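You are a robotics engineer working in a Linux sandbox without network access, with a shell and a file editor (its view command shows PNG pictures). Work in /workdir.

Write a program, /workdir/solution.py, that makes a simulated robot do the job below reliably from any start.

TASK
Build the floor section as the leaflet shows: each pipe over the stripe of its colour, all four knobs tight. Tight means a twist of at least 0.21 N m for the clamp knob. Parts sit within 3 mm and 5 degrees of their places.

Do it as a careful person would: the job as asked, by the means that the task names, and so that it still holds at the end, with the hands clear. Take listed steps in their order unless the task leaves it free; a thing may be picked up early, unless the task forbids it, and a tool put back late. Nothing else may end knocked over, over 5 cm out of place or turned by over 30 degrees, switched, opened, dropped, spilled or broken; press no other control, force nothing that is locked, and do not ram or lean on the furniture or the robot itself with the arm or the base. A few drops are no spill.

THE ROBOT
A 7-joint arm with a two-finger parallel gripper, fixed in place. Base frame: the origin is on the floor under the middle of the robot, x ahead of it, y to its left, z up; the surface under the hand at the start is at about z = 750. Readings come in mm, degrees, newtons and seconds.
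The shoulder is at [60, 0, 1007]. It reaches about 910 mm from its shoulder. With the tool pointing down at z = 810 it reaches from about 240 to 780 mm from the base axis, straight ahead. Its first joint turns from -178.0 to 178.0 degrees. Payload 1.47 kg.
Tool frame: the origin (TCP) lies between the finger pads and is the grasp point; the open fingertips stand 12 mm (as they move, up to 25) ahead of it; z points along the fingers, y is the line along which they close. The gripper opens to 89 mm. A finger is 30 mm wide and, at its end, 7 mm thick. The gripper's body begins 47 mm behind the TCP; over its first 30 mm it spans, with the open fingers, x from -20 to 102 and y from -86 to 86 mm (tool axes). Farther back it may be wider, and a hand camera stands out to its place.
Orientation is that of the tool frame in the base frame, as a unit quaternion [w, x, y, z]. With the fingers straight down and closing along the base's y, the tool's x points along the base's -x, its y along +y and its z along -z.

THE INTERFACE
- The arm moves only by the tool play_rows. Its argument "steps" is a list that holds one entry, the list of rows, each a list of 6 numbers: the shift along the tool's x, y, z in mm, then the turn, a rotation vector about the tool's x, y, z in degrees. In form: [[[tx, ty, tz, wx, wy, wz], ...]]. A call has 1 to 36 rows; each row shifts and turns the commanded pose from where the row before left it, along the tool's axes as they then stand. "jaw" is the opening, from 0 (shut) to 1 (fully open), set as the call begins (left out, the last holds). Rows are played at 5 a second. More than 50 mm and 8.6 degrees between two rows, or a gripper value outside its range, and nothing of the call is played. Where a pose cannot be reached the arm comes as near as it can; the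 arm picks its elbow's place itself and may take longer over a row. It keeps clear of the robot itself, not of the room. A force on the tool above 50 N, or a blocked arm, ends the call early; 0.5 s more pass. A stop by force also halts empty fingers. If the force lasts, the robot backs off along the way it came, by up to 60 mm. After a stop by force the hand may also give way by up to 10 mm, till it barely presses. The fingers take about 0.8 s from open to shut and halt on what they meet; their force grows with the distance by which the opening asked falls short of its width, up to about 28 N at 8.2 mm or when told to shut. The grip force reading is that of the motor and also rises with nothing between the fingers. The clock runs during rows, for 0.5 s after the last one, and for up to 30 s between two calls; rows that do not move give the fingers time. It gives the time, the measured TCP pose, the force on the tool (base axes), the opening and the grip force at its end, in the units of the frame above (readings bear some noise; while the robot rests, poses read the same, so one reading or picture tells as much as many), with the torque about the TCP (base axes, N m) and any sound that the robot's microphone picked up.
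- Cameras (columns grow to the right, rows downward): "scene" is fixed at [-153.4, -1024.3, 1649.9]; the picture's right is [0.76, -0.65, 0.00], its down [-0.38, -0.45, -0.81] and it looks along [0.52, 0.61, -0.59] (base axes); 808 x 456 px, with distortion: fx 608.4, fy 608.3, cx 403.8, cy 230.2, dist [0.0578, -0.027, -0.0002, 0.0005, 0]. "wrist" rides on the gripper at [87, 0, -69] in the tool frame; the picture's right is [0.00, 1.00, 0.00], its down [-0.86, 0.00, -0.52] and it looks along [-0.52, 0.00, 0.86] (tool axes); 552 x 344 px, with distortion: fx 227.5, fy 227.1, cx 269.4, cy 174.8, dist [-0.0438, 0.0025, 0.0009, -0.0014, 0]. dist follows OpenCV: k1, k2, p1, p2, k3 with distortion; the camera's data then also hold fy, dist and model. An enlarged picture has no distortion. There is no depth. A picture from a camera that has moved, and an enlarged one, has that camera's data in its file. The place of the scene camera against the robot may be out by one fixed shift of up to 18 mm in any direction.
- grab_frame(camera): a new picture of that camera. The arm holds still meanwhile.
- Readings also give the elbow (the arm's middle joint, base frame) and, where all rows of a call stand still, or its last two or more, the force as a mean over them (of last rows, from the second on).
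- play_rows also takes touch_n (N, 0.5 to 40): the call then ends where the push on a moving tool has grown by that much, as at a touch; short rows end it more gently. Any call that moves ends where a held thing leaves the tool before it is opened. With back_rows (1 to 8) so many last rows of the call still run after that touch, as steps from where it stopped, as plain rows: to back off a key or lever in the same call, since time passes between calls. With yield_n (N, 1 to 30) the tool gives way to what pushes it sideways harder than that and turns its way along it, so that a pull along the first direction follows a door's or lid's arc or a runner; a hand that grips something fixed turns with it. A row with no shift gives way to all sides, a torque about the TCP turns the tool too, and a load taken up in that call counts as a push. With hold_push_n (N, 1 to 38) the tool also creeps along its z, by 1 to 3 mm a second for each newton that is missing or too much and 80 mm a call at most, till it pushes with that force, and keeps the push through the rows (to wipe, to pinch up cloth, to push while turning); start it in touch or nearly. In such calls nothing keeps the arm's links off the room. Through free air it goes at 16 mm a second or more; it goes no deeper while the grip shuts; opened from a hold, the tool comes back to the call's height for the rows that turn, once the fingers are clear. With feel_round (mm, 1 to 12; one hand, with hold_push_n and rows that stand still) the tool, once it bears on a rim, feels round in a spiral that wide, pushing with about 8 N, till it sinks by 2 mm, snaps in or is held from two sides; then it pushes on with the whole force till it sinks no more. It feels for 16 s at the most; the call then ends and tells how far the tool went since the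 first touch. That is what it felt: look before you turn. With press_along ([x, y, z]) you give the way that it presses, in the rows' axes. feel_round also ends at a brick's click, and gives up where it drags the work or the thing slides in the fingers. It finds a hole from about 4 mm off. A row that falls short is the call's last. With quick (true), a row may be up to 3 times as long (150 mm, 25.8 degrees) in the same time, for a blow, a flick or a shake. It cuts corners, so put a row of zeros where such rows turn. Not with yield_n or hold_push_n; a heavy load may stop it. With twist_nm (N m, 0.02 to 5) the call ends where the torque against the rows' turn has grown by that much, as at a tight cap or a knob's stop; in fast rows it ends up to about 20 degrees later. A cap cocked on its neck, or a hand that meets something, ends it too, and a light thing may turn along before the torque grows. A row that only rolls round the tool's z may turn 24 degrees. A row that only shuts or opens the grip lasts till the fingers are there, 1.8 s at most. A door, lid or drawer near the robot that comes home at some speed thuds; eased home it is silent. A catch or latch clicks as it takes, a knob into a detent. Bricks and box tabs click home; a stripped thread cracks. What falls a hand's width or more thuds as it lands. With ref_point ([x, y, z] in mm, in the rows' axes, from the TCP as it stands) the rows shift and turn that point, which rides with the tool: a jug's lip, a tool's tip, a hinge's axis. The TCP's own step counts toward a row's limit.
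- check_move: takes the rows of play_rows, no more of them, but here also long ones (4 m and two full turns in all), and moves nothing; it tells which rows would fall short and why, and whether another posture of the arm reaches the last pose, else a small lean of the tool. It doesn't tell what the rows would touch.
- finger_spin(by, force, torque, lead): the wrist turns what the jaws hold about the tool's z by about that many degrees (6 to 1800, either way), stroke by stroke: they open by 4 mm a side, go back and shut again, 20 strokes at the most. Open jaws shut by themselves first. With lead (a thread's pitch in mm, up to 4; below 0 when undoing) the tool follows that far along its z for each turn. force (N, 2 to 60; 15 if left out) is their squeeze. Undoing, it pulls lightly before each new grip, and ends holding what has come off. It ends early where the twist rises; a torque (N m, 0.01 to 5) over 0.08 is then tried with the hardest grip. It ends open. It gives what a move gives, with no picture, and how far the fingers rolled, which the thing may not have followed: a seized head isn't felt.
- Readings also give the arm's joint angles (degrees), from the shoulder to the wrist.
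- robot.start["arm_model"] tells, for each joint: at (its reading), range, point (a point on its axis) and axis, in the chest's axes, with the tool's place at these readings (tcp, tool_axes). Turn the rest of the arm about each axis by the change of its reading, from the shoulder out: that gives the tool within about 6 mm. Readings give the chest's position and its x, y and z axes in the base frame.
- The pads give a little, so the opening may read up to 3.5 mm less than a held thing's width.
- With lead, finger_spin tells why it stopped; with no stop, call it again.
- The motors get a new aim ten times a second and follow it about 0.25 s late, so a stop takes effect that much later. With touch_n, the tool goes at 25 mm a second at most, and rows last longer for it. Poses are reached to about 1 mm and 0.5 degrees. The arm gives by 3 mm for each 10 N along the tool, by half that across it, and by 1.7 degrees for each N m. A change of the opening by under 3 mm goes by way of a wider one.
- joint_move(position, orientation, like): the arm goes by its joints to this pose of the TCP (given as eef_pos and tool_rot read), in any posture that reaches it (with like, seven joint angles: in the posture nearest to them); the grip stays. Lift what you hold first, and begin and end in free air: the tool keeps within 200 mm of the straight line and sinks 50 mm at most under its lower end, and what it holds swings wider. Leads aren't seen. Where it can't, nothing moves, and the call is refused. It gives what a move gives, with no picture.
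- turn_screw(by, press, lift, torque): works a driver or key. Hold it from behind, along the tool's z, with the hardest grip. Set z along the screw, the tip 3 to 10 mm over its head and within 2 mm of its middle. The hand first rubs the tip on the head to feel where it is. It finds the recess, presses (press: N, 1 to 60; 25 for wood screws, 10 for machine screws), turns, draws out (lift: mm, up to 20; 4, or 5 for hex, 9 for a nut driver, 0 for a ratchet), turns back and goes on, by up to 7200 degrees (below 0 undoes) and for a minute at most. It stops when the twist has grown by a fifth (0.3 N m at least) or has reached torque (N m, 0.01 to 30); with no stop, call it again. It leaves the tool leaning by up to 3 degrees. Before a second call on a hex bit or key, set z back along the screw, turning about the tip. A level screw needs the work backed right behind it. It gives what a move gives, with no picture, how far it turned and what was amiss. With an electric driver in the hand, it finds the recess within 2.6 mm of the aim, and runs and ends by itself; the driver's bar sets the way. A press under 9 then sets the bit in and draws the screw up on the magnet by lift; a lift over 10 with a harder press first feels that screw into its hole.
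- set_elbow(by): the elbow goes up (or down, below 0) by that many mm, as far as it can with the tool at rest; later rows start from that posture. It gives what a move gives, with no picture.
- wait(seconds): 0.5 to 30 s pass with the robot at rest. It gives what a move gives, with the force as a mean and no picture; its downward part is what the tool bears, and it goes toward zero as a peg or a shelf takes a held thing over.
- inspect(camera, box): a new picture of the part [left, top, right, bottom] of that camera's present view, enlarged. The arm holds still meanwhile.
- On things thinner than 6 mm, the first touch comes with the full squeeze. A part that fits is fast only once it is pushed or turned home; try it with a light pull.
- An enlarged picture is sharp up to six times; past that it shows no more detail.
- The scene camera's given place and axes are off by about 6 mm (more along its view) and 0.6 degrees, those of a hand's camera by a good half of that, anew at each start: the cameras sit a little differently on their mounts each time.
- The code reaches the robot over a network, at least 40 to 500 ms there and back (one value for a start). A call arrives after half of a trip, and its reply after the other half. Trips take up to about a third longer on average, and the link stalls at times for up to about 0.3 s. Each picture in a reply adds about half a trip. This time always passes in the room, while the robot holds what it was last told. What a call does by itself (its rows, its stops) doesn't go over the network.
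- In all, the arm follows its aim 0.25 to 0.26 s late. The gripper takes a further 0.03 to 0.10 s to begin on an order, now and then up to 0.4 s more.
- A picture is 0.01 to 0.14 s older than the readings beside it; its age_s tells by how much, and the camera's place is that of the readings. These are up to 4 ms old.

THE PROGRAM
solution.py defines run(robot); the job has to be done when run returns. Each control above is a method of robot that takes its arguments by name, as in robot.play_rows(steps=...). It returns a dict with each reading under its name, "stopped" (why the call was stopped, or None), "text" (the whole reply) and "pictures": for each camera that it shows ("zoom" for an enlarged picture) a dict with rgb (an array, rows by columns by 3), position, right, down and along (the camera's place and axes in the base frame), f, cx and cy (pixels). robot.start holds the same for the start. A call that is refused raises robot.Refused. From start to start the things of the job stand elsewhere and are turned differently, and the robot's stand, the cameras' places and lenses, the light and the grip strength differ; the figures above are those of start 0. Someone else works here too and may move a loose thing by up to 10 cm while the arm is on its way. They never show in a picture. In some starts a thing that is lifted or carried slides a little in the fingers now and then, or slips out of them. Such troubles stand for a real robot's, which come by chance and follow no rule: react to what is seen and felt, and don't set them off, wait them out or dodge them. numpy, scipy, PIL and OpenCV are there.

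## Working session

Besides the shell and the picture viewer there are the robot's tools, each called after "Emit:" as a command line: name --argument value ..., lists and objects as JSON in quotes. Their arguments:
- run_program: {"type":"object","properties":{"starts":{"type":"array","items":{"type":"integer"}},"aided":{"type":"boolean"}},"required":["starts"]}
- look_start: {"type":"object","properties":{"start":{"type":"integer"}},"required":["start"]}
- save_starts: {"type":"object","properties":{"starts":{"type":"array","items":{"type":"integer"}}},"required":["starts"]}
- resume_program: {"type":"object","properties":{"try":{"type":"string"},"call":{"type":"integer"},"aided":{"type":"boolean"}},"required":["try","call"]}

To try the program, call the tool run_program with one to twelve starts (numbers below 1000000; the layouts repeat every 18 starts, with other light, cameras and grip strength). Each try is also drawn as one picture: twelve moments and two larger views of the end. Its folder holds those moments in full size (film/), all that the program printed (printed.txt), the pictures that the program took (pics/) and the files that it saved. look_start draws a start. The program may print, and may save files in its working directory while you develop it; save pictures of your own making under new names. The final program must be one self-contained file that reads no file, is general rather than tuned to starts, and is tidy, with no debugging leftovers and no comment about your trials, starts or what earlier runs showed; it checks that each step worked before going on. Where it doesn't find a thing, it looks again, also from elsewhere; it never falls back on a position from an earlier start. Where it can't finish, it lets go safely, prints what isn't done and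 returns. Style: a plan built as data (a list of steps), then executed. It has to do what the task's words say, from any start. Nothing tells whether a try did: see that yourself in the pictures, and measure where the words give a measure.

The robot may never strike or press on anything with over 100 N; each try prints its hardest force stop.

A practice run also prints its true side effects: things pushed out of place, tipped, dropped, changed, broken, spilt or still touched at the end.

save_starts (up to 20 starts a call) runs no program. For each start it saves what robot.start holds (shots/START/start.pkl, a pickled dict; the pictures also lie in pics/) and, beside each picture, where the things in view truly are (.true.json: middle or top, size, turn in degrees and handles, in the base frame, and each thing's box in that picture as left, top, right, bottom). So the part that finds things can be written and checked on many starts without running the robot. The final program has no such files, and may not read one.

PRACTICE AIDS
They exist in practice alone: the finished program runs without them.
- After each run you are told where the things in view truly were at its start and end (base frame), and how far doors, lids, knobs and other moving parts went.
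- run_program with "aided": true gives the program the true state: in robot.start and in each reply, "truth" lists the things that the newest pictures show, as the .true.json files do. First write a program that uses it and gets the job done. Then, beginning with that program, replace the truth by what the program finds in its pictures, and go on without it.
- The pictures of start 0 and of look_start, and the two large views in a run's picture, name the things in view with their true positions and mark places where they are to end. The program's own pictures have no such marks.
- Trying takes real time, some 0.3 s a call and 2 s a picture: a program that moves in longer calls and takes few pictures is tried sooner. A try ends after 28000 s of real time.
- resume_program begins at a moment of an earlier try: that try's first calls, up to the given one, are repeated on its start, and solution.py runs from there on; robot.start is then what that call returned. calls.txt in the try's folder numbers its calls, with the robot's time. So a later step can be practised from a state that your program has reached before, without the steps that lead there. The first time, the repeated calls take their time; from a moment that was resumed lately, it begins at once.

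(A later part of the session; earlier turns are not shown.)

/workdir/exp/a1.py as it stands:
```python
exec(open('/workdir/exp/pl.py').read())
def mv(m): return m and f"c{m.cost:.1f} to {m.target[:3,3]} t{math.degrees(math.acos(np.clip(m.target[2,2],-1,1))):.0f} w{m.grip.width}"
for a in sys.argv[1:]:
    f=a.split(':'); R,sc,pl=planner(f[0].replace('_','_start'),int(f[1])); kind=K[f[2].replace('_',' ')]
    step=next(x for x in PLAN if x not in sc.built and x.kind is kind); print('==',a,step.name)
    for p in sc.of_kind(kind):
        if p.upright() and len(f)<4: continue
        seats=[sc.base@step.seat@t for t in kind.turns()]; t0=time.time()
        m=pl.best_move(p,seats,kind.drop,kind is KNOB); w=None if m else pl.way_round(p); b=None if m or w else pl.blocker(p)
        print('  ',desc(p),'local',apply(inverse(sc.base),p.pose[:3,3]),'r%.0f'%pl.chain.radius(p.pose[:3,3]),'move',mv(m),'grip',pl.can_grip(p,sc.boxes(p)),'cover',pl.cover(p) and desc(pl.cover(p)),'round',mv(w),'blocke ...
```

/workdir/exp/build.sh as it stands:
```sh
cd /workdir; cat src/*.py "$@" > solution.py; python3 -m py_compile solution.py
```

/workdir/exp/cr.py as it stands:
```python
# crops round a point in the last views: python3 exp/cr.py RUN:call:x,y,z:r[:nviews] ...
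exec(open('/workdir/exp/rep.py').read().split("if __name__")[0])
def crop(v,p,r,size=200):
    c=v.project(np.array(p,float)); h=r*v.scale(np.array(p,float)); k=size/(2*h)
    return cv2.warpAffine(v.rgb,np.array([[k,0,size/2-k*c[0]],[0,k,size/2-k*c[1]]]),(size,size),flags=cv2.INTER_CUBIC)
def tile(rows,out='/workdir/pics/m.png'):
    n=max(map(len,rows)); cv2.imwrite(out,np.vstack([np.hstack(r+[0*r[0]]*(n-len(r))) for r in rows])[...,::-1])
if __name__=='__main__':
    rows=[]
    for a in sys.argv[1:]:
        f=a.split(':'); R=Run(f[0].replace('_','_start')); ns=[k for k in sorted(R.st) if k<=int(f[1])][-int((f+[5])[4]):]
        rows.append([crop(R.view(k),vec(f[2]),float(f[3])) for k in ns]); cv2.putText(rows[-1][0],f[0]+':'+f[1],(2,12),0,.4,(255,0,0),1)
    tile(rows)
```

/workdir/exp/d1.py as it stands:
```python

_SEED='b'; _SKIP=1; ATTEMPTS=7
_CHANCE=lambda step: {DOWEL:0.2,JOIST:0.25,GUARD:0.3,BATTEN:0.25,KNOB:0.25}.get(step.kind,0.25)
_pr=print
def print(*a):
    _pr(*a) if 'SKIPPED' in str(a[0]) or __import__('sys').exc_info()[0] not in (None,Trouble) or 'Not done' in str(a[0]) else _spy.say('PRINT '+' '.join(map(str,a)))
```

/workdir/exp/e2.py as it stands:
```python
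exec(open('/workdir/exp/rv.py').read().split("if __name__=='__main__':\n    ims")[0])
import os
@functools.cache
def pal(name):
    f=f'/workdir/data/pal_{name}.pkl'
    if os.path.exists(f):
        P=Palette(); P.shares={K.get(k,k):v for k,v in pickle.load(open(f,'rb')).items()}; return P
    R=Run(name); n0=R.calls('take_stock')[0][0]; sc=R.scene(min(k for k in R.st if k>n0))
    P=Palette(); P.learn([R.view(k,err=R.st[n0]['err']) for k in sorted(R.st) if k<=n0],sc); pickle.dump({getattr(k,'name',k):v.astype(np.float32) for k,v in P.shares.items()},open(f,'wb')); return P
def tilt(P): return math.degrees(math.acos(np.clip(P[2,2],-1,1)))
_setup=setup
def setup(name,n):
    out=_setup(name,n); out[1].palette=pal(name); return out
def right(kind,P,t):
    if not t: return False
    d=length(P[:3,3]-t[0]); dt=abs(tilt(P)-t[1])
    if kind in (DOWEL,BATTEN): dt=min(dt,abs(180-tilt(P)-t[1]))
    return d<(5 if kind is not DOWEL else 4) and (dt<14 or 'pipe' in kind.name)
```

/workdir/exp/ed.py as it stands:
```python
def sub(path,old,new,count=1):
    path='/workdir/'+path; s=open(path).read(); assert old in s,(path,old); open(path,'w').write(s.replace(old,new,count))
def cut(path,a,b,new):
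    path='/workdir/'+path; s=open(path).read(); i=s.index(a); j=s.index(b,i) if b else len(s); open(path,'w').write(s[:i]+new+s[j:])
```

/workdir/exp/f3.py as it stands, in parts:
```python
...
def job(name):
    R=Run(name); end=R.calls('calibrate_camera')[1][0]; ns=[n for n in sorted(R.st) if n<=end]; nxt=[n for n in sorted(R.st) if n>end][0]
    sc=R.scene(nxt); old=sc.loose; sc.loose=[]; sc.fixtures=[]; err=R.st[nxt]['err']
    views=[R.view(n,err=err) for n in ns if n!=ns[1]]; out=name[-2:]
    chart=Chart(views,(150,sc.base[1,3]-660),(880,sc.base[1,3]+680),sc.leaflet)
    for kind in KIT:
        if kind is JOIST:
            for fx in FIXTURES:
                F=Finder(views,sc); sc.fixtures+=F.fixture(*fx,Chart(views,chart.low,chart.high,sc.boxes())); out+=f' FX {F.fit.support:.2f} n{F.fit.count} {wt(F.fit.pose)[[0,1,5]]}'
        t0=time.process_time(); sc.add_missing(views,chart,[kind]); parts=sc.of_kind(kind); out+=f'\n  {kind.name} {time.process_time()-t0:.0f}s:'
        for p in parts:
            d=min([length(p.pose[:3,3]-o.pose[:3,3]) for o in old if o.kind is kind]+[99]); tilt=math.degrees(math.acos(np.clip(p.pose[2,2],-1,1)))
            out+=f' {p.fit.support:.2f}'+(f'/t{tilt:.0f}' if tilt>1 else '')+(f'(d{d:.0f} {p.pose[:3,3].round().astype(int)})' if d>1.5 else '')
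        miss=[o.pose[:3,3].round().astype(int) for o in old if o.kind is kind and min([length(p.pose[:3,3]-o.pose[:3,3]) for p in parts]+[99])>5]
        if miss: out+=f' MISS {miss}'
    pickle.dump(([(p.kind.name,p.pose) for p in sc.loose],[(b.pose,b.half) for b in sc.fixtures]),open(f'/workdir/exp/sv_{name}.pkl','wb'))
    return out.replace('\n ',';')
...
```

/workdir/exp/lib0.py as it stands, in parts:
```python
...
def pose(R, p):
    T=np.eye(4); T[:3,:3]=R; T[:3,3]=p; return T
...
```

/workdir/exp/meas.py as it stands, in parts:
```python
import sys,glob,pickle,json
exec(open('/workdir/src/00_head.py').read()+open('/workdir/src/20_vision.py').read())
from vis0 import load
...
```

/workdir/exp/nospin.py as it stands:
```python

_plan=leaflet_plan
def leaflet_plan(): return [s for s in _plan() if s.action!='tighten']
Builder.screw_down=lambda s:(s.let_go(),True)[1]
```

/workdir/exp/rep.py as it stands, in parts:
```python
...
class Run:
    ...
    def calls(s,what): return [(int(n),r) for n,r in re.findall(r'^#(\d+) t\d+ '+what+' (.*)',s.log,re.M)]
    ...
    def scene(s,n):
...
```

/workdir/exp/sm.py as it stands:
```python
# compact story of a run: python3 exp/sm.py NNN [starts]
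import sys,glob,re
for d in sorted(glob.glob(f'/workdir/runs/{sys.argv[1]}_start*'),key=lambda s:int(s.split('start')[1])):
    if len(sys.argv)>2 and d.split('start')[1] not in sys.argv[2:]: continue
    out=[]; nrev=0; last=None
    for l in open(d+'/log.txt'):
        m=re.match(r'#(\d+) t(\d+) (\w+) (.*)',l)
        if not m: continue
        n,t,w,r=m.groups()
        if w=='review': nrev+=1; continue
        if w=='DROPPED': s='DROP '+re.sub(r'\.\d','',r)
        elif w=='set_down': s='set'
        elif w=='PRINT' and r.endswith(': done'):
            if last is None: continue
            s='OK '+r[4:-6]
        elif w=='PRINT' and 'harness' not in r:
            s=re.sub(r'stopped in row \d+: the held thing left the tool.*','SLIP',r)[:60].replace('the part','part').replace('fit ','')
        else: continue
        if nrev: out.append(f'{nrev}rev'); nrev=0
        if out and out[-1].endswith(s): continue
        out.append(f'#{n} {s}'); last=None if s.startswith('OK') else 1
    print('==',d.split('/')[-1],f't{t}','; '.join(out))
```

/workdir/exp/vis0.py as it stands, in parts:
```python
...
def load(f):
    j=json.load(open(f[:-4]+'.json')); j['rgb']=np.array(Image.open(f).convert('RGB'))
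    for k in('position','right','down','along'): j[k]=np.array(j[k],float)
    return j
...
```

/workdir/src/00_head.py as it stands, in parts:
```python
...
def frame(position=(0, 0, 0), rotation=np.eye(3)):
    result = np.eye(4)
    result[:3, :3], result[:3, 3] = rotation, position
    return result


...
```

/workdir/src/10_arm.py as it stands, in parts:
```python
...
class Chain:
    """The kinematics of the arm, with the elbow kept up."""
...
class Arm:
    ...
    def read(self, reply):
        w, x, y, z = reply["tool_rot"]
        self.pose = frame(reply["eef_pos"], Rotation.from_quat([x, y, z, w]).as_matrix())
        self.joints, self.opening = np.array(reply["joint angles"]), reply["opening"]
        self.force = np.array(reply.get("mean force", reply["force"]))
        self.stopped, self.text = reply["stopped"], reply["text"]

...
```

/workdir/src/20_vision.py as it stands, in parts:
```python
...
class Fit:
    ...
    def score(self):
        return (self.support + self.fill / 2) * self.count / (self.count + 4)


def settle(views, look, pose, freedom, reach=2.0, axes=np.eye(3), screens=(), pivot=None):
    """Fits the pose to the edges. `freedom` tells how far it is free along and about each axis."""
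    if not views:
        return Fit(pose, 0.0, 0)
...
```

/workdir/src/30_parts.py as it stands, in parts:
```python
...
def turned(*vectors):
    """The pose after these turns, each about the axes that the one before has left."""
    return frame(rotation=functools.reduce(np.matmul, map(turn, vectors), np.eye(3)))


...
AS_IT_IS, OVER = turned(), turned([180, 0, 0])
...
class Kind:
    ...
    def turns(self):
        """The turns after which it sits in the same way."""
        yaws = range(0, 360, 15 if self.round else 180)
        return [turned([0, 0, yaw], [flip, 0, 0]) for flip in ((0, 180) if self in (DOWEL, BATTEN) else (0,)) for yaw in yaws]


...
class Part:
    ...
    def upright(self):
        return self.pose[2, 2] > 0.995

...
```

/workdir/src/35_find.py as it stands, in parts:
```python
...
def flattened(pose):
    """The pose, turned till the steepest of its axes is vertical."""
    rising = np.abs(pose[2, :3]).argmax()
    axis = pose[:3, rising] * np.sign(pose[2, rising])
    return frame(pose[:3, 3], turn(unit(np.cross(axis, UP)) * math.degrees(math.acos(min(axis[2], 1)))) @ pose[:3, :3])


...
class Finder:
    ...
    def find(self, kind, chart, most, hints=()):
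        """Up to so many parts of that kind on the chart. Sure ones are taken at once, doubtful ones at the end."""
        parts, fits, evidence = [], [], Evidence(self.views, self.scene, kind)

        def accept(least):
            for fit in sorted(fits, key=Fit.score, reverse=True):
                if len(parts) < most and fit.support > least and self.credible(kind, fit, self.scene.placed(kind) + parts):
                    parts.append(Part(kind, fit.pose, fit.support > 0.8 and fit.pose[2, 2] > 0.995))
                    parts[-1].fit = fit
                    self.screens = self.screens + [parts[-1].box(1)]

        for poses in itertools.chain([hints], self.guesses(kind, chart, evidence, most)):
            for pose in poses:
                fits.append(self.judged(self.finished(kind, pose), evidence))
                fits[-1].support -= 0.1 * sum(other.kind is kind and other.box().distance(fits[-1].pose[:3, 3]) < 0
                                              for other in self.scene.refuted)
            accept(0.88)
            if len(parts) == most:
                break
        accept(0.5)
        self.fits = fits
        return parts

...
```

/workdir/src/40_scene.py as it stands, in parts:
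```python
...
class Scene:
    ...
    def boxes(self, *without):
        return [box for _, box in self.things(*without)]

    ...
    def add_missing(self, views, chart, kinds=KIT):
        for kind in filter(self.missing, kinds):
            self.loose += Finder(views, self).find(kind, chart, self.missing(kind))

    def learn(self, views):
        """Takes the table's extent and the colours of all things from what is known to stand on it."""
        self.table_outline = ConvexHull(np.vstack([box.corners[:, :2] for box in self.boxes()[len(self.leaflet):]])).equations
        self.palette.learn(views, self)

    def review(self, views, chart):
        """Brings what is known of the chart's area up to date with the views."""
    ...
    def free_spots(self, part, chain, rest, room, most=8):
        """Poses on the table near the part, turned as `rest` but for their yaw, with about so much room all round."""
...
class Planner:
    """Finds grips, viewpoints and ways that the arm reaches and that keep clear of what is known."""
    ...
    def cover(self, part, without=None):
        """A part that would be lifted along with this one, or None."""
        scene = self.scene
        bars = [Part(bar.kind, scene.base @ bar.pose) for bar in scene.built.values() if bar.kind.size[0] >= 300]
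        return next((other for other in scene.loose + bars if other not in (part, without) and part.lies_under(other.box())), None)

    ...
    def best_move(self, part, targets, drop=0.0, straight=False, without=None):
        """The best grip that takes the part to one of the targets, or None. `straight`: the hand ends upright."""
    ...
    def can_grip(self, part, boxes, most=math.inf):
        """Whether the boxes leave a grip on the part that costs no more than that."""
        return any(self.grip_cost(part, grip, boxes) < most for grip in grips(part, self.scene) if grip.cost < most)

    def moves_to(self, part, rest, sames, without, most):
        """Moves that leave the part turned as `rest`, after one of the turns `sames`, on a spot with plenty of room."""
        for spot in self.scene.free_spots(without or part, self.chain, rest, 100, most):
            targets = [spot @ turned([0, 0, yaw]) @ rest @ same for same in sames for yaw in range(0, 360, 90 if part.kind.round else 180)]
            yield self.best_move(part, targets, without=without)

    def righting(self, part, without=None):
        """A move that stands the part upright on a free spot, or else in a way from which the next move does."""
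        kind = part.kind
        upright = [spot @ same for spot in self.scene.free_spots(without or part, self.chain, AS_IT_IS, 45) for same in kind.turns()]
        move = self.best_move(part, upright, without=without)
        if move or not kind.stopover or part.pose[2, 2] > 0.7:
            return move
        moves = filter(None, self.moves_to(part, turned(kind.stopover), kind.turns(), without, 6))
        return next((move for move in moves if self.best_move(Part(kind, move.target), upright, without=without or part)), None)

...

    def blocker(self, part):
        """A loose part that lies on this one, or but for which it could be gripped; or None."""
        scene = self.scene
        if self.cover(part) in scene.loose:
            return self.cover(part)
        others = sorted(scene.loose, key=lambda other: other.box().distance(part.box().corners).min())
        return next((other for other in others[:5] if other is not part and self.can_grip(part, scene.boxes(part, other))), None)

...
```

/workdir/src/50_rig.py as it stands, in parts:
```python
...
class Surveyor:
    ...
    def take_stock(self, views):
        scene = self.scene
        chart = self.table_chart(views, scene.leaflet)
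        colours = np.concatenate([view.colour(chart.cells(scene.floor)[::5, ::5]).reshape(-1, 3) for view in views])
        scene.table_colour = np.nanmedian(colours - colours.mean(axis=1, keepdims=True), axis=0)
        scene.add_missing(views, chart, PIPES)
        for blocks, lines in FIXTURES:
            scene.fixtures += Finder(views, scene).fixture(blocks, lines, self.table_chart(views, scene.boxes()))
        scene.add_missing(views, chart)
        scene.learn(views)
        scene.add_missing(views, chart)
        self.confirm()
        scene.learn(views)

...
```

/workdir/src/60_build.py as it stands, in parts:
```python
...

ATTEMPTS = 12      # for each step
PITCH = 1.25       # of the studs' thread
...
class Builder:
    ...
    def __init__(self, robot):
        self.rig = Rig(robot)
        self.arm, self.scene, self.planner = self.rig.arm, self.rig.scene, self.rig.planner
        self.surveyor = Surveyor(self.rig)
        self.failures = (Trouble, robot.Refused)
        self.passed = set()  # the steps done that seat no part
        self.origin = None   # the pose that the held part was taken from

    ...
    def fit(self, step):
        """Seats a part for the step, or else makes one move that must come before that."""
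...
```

```bash
cd /workdir && cat > /tmp/e.py <<'EOF'
exec(open('/workdir/exp/ed.py').read())
cut('src/40_scene.py','    def righting(self','    def blocker(self','''    def standing(self, part, without=None):
        """A move that stands the part upright on a free spot."""
        for room in (45, 100):
            spots = self.scene.free_spots(without or part, self.chain, AS_IT_IS, room)
            move = self.best_move(part, [spot @ same for spot in spots for same in part.kind.turns()], without=without)
            if move:
                return move
        return None

    def righting(self, part, without=None):
        """The same, or else a move to a rest from which the next move stands it upright."""
        kind, move = part.kind, self.standing(part, without)
        if move or not kind.stopover or part.pose[2, 2] > 0.7:
            return move
        moves = filter(None, self.moves_to(part, turned(kind.stopover), kind.turns(), without, 6))
        return next((move for move in moves if self.standing(Part(kind, move.target), without or part)), None)

    def way_round(self, part):
        """A move that rights the part, or else takes it as it lies to where that can be done."""
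        if self.cover(part) or not self.can_grip(part, self.scene.boxes(part)):
            return None
        move = self.righting(part)
        if move or part.upright():
            return move
        for aside in filter(None, self.moves_to(part, frame(rotation=flattened(part.pose)[:3, :3]), [AS_IT_IS], None, 6)):
            if self.righting(Part(part.kind, aside.target), part):
                return aside
            move = move or aside
        return move or next(filter(None, self.moves_to(part, frame(rotation=part.pose[:3, :3]), [AS_IT_IS], None, 3)), None)

''')
EOF
python3 /tmp/e.py; OMP_NUM_THREADS=1 python3 exp/a1.py 021_21:276:dowel  021_25:225:dowel 021_27:307:dowel; python3 exp/sm.py 021 20 24 | cut -c1-1500; grep -E "review" runs/021_start20/log.txt | head -4 | cut -c1-300;  grep -E "^#2[6-9][0-9] .*review" runs/021_start24/log.txt | cut -c1-300
```

```text
== 021_21:276:dowel dowel 4
   dowel [511.6 563.2 755. ] y-16 t90  local [-549.2   57.3  -21.2] r722 move None grip True cover None round c11.3 to [460.  460.  770.2] t0 w10 blocker None 1s
   dowel [299.1 254.  765.9] y-95 t47  local [-233.7 -145.9  -10.3] r349 move None grip True cover None round c11.7 to [ 540.  -420.   767.4] t47 w10 blocker None 1s
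== 021_25:225:dowel dowel 6
   dowel [297.2 164.6 755. ] y119 t90  local [-173.  -138.7  -21.2] r289 move None grip False cover None round None blocker ('blue pipe [297.7   1.9 767.2] y-93 t0 ', 'c0.7 to [340.  380.  758.2] t0 w16') 1s
== 021_27:307:dowel dowel 5
   dowel [418.3 458.9 755.1] y-172 t90  local [-313.6  -40.5  -21.2] r582 move None grip True cover None round c6.3 to [ 300.  -160.   755.3] t90 w10 blocker None 1s
== 021_start20 t1493 #71 DROP dowel from [452 221 912]; 2rev; #93 dowel 1: OpenCV(4.12.0) /io/opencv/modules/calib3d/src/c; #93 SKIPPED dowel 1; #117 OK dowel 2; #251 DROP joist from [549 307 914]; 1rev; #284 OK joist 2; #334 DROP blue pipe from [335  64.  900]; 1rev; #369 OK blue pipe 1; #423 DROP guard from [ 362 -367  854]; 1rev; #456 OK guard 3; #467 DROP batten from [ 494 -148  901]; 2rev; #510 OK batten 1; #560 DROP knob from [408 354.  849]; 1rev; #589 OK knob 2; #708 knob 3: it does not go in; #709 set; #733 knob 3: part is not to be made out in the fingers; #734 set; #757 OK knob 3; #766 set; #861 knob 4: it does not go in; #862 set; #877 knob 4: part is not to be made out in the fingers; #878 set; #901 OK knob 4; 1rev; #912 The floor section is built.
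== 021_start24 t2439 #70 DROP dowel from [318 193 896]; 2rev; #101 dowel 1: SLIP; 2rev; #146 OK dowel 1; #205 DROP dowel from [418 142 912]; 1rev; #239 OK dowel 4; 2rev; #283 dowel 6: the hand can't get at part; 2rev; #305 dowel 6: the hand can't get at part; 7rev; #409 dowel 6: no such part is to be seen; 6rev; #501 dowel 6: no such part is to be seen; 7rev; #607 dowel 6: no such part is to be seen; 4rev; #676 dowel 6: no such part is to be seen; 4rev; #745 dowel 6: no such part is to be seen; #745 SKIPPED dowel 6; 3rev; #783 joist 1: the hand touched something 26 mm above the grip; #801 OK joist 1; #808 joist 2: SLIP; 2rev; #853 OK joist 2; #908 DROP blue pipe from [362 -10.  900]; 3rev; #961 OK blue pipe 1; #973 DROP guard from [ 422 -262  862]; 4rev; #1026 guard 1: SLIP; 2rev; #1073 OK guard 1; #1093 guard 2: part sits 2.0 mm from its place; #1114 guard 2: part sits 2.2 mm from its place; #1121 guard 2: SLIP; #1127 while getting clear: part sits 3.2 mm from its place; #1140 guard 2: SLIP; #1142 while getting clear: SLIP; #1147 guard 2: part sits 3.2 mm from its place; #1154 guard 2: SLIP; #1160 while getting clear: part sits 4.0 mm from its place; #1178 OK guard 2; #1188 set; #1192 DROP guard from [ 440. -440.  854.]; 4rev; #1247 set; 1rev; #1272 set; 1rev; #1296 set; 1rev; #1320 set; 1rev; #1345 set; 1rev; #1369 set; 1rev; #1384 SKIPPED guard 3; #1385 Not done: batten 1, batten 2, knob 1, knob 2
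#83 t173 review 5 views at [435.4 236.4] r247 2s GONE [] UNBUILT [] NEW dowel [473.5 192.6 781.1] y31 t90 0.91 TRUE-est [-0.5  0.4 -0.1] tilt 90 MISSING []
#93 t190 review 5 views at [473.5 192.6] r165 2s GONE [] UNBUILT [] NEW dowel [473.3 192.7 781.1] y-149 t90 0.88 TRUE-est [-0.3  0.3 -0.1] tilt 90 MISSING []
#262 t453 review 5 views at [540.  309.2] r248 1s GONE [] UNBUILT [] NEW joist [541.1 305.6 781.8] y176 t0 0.97 TRUE-est [-0.1  0.4 -0.8] tilt 0 MISSING []
#345 t590 review 5 views at [380.  137.8] r247 1s GONE [] UNBUILT [] NEW blue pipe [295.9  65.1 767.5] y103 t3 0.99 TRUE-est [ 1.1 -0.1 -0.5] tilt 136 MISSING []
#273 t481 review 5 views at [352.8 144.9] r248 3s GONE [] UNBUILT [] NEW dowel [352.6 144.9 754.9] y114 t90 0.67 TRUE-est [-0.6  0.1  0.1] tilt 90 MISSING []
#283 t499 review 5 views at [352.6 144.9] r165 3s GONE [] UNBUILT [] NEW dowel [352.4 144.8 754.9] y-66 t90 0.68 TRUE-est [-0.4  0.2  0.1] tilt 90 MISSING []
#295 t521 review 5 views at [352.4 144.8] r247 4s GONE [] UNBUILT [] NEW dowel [353.  145.1 754.9] y114 t90 0.62 TRUE-est [-1.  -0.1  0.1] tilt 90 MISSING []
```

```bash
cd /workdir && cat > exp/pl.py <<'EOF'
exec(open('/workdir/exp/e2.py').read())
def planner(name,n):
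    R=Run(name); n=max(k for k in R.st if k<=n); sc=R.scene(n)
    if n in [a for a,_ in R.calls('review')]:
        R,sc,views,chart=setup(name,n); sc.review(views,chart)
    start=pickle.load(open('/workdir/shots/%d/start.pkl'%(int(name.split('start')[1])%18),'rb'))
    return R,sc,Planner(Chain(start),sc)
EOF
OMP_NUM_THREADS=1 python3 exp/a1.py 021_20:93:dowel  021_24:283:dowel; python3 exp/cr.py 021_24:283:352,145,755:90 021_25:225:297,165,755:90 021_20:93:473,193,781:90
```

```text
== 021_20:93:dowel dowel 1
   dowel [473.3 192.7 781.1] y-149 t90 0.88 n192 local [-115.    44.     4.8] r456 move None grip True cover None round c2.4 to [ 560.  -380.   755.3] t90 w10 blocker None 5s
== 021_24:283:dowel dowel 6
   dowel [352.4 144.8 754.9] y-66 t90 0.78 n193 local [-104.5 -119.8  -21.2] r326 move None grip True cover None round c4.7 to [340.  420.  755.1] t90 w10 blocker None 5s
```

View /workdir/pics/m.png

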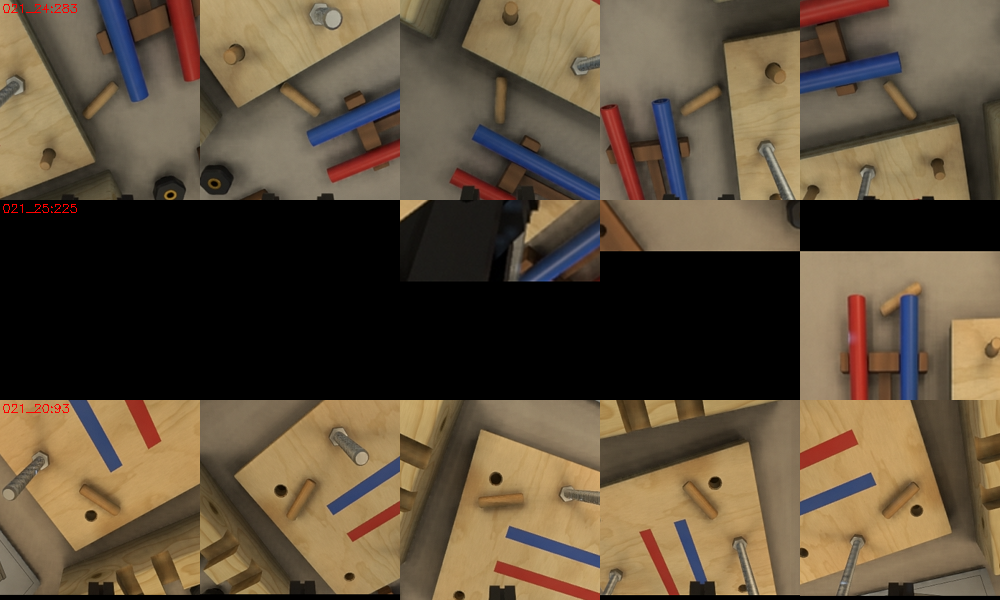

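```bash
cd /workdir && cat > /tmp/e.py <<'EOF'
exec(open('/workdir/exp/ed.py').read())
sub('src/60_build.py','ATTEMPTS = 12 ','ATTEMPTS = 16 ')
sub('src/60_build.py','self.failures = (Trouble, robot.Refused)','self.failures = (Trouble, robot.Refused, ValueError, ArithmeticError, LookupError, cv2.error)')
sub('src/35_find.py','        self.fits = fits\n','        self.fits = fits\n')
EOF
python3 /tmp/e.py; OMP_NUM_THREADS=1 timeout 570 python3 exp/f3.py 021_start18 021_start20 021_start22 021_start25 021_start27 021_start29 021_start32 021_start33 021_start35 019_start34 019_start19 019_start23 | cut -c1-520
```

```text
18; red pipe 5s: 0.95; blue pipe 9s: 0.97 FX 0.91 n911 [364.7 269.9  90. ] FX 0.77 n654 [373.5 -44.7  90.1]; joist 4s: 0.99 0.99 0.96; batten 6s: 0.96 0.90; guard 18s: 1.00 0.96 0.84; knob 4s: 1.00 1.00 0.99 0.95; dowel 2s: 1.00 1.00 1.00 1.00 1.00 0.96
20; red pipe 5s: 0.92; blue pipe 9s: 0.88 FX 0.93 n880 [264.5 369.8  90. ] FX 0.85 n718 [273.   55.   90.1]; joist 4s: 0.99 0.99 0.96; batten 6s: 0.99 0.98; guard 3s: 1.00 1.00 0.93; knob 6s: 1.00 1.00 1.00 0.99; dowel 2s: 1.00 1.00 1.00 0.98 1.00 1.00
22; red pipe 5s: 0.98; blue pipe 9s: 0.79(d99 [296  55 767]) FX 0.95 n850 [264.6 370.1  90. ] FX 0.86 n711 [273.   55.   90.1]; joist 4s: 0.96 0.94 0.92; batten 6s: 0.98 0.94; guard 3s: 1.00 1.00 0.91; knob 5s: 1.00 1.00 1.00 1.00; dowel 8s: 1.00 1.00 1.00 0.98 1.00 0.85
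25; red pipe 5s: 0.92; blue pipe 9s: 0.83 FX 0.96 n793 [265. 320.  90.] FX 0.83 n597 [275.4   3.3  87.6]; joist 4s: 0.99 0.98 0.95; batten 6s: 0.98 0.92; guard 3s: 0.99 1.00 1.00; knob 5s: 1.00 1.00 1.00 0.98; dowel 2s: 1.00 1.00 0.98 0.95 0.94 0.90
27; red pipe 6s: 0.93; blue pipe 6s: 0.90 FX 0.94 n658 [264.8 470.   90.1] FX 0.80 n771 [298.6 166.4  89.2]; joist 4s: 1.00 0.98 0.97; batten 16s: 1.00 0.88; guard 2s: 0.99 0.98 0.91; knob 5s: 1.00 1.00 1.00 0.95; dowel 2s: 0.99 0.99 1.00 1.00 1.00 0.92
29; red pipe 6s: 0.96; blue pipe 10s: 0.97 FX 0.92 n832 [314.6 420.4  90.2] FX 0.75 n566 [323.  104.9  90. ]; joist 4s: 1.00 0.99 0.98; batten 6s: 0.98 0.93; guard 2s: 0.99 1.00 0.96; knob 4s: 1.00 0.99/t1 1.00 1.00; dowel 2s: 1.00 1.00 1.00 0.95 0.94 0.95
32; red pipe 5s: 0.94; blue pipe 8s: 0.98 FX 0.91 n695 [265.  269.9  90.1] FX 0.84 n642 [262.9 -49.5  89.2]; joist 4s: 0.96 0.93 0.89; batten 6s: 0.97 0.96; guard 3s: 0.94 0.91 0.90; knob 5s: 1.00 0.99 0.99 1.00/t177(d8 [251 444 768]) MISS [array([250, 444, 760])]; dowel 8s: 1.00 0.96 0.94 0.94 0.72/t3(d99 [196 209 767]) 0.68
33; red pipe 5s: 0.94; blue pipe 5s: 0.95 FX 0.94 n846 [264.7 369.7  90. ] FX 0.83 n633 [269.3  79.9  95. ]; joist 4s: 0.99 0.97 0.96; batten 6s: 0.98 0.97; guard 2s: 1.00 1.00 0.94; knob 4s: 1.00 1.00 1.00 0.98; dowel 2s: 1.00 0.98 0.98 0.97 1.00 0.96
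35; red pipe 5s: 0.95; blue pipe 9s: 0.97 FX 0.88 n895 [315.  369.8  90. ] FX 0.67 n653 [360.9  49.4  97.7]; joist 4s: 0.97 0.94 0.93; batten 6s: 0.98 0.98; guard 2s: 1.00 1.00 0.94; knob 4s: 1.00 1.00 1.00 1.00; dowel 2s: 1.00 0.99 0.99 1.00 0.98 1.00
34; red pipe 9s: 0.94; blue pipe 8s: 0.84 FX 0.82 n913 [314.3 320.1  90. ] FX 0.81 n590 [329.4  16.7  90. ]; joist 4s: 0.98 0.96 0.89; batten 6s: 0.98 0.98; guard 2s: 0.99 0.97 1.00; knob 5s: 1.00 1.00 1.00 0.99/t179(d8 [570 409 768]) MISS [array([570, 410, 760])]; dowel 8s: 1.00 1.00 0.98 0.90 0.91/t90 0.71
19; red pipe 5s: 0.92; blue pipe 5s: 0.97 FX 0.97 n419 [265.2 219.9  90.1] FX 0.82 n661 [273.6 -94.9  90.1]; joist 4s: 0.99 0.99 0.96; batten 6s: 0.99 0.92; guard 2s: 0.98 0.97 0.97; knob 13s: 1.00 1.00 0.99 0.86; dowel 2s: 1.00 0.98 1.00 0.95 0.93 0.94
23; red pipe 5s: 0.96; blue pipe 9s: 0.97 FX 0.91 n936 [364.4 319.7  90.1] FX 0.87 n536 [363.7   9.8  95.5]; joist 4s: 0.98 0.96 0.92; batten 5s: 0.98 0.98; guard 2s: 0.99 0.97 0.95; knob 4s: 1.00 1.00 1.00 0.95; dowel 2s: 1.00 1.00 0.99 0.99 0.98 0.91
```

```bash
cd /workdir && cat > /tmp/e.py <<'EOF'
exec(open('/workdir/exp/ed.py').read())
sub('src/20_vision.py','''        return (self.support + self.fill / 2) * self.count / (self.count + 4)
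''','''        return (self.support + self.fill / 2) * self.count / (self.count + 4)

    def rank(self):
        """The score, with a bonus for lying flat."""
        return self.score() + 0.1 * (np.abs(self.pose[2, :3]).max() > 0.99999)
''')
sub('src/35_find.py','sorted(fits, key=Fit.score, reverse=True)','sorted(fits, key=Fit.rank, reverse=True)')
sub('src/50_rig.py','''        scene.learn(views)
        scene.add_missing(views, chart)
''','''        scene.loose = [part for part in scene.loose if part.sure]
        scene.learn(views)
        scene.add_missing(views, chart)
''')
sub('exp/f3.py','''    pickle.dump(''','''    t0=time.process_time(); sc.loose=[p for p in sc.loose if p.sure]; sc.learn(views); b=list(sc.loose); sc.add_missing(views,chart)
    out+=f' SECOND {time.process_time()-t0:.0f}s '+' '.join(f'{p.kind.name} {p.pose[:3,3]} {p.fit.support:.2f}/{p.fit.fill:.2f}' for p in sc.loose if p not in b)
    pickle.dump(''')
EOF
python3 /tmp/e.py; OMP_NUM_THREADS=1 timeout 570 python3 exp/f3.py 021_start22 021_start32 019_start34 021_start21 | sed 's/.*knob \([0-9]*s\)/knob \1/' | cut -c1-520
```

```text
knob 5s: 1.00 1.00 1.00 1.00; dowel 8s: 1.00 1.00 1.00 0.98 1.00 0.85 SECOND 10s blue pipe [295.7  55.1 767.2] 0.86/0.20
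knob 4s: 1.00 0.99 0.99 0.97; dowel 7s: 1.00 0.96 0.94 0.94 0.68 0.72(d99 [183 491 770]) SECOND 16s dowel [295.7 147.9 770.1] 0.86/0.43 dowel [195.8 208.5 766.9] 0.72/0.38
knob 5s: 1.00 1.00 1.00 0.98; dowel 7s: 1.00 1.00 0.98 0.90 0.91/t90 0.71 SECOND 13s dowel [359.7 251.6 754.8] 0.91/0.58 dowel [427.3 301.7 770. ] 0.71/0.52
knob 4s: 1.00 1.00 0.99 0.89; dowel 7s: 1.00 1.00 1.00 1.00 0.92 0.75/t4(d99 [196  82 771]) SECOND 13s dowel [195.7  81.9 771.3] 0.75/0.26
```

```bash
cd /workdir && sed -i "s/_SEED='b'; _SKIP=1; ATTEMPTS=7/_SEED='c'; _SKIP=0; ATTEMPTS=9/" exp/d1.py && sh exp/build.sh exp/log.py exp/drop.py exp/nospin.py exp/d1.py && rm -rf src_v023 && cp -r src src_v023
```

```text
(no output)
```

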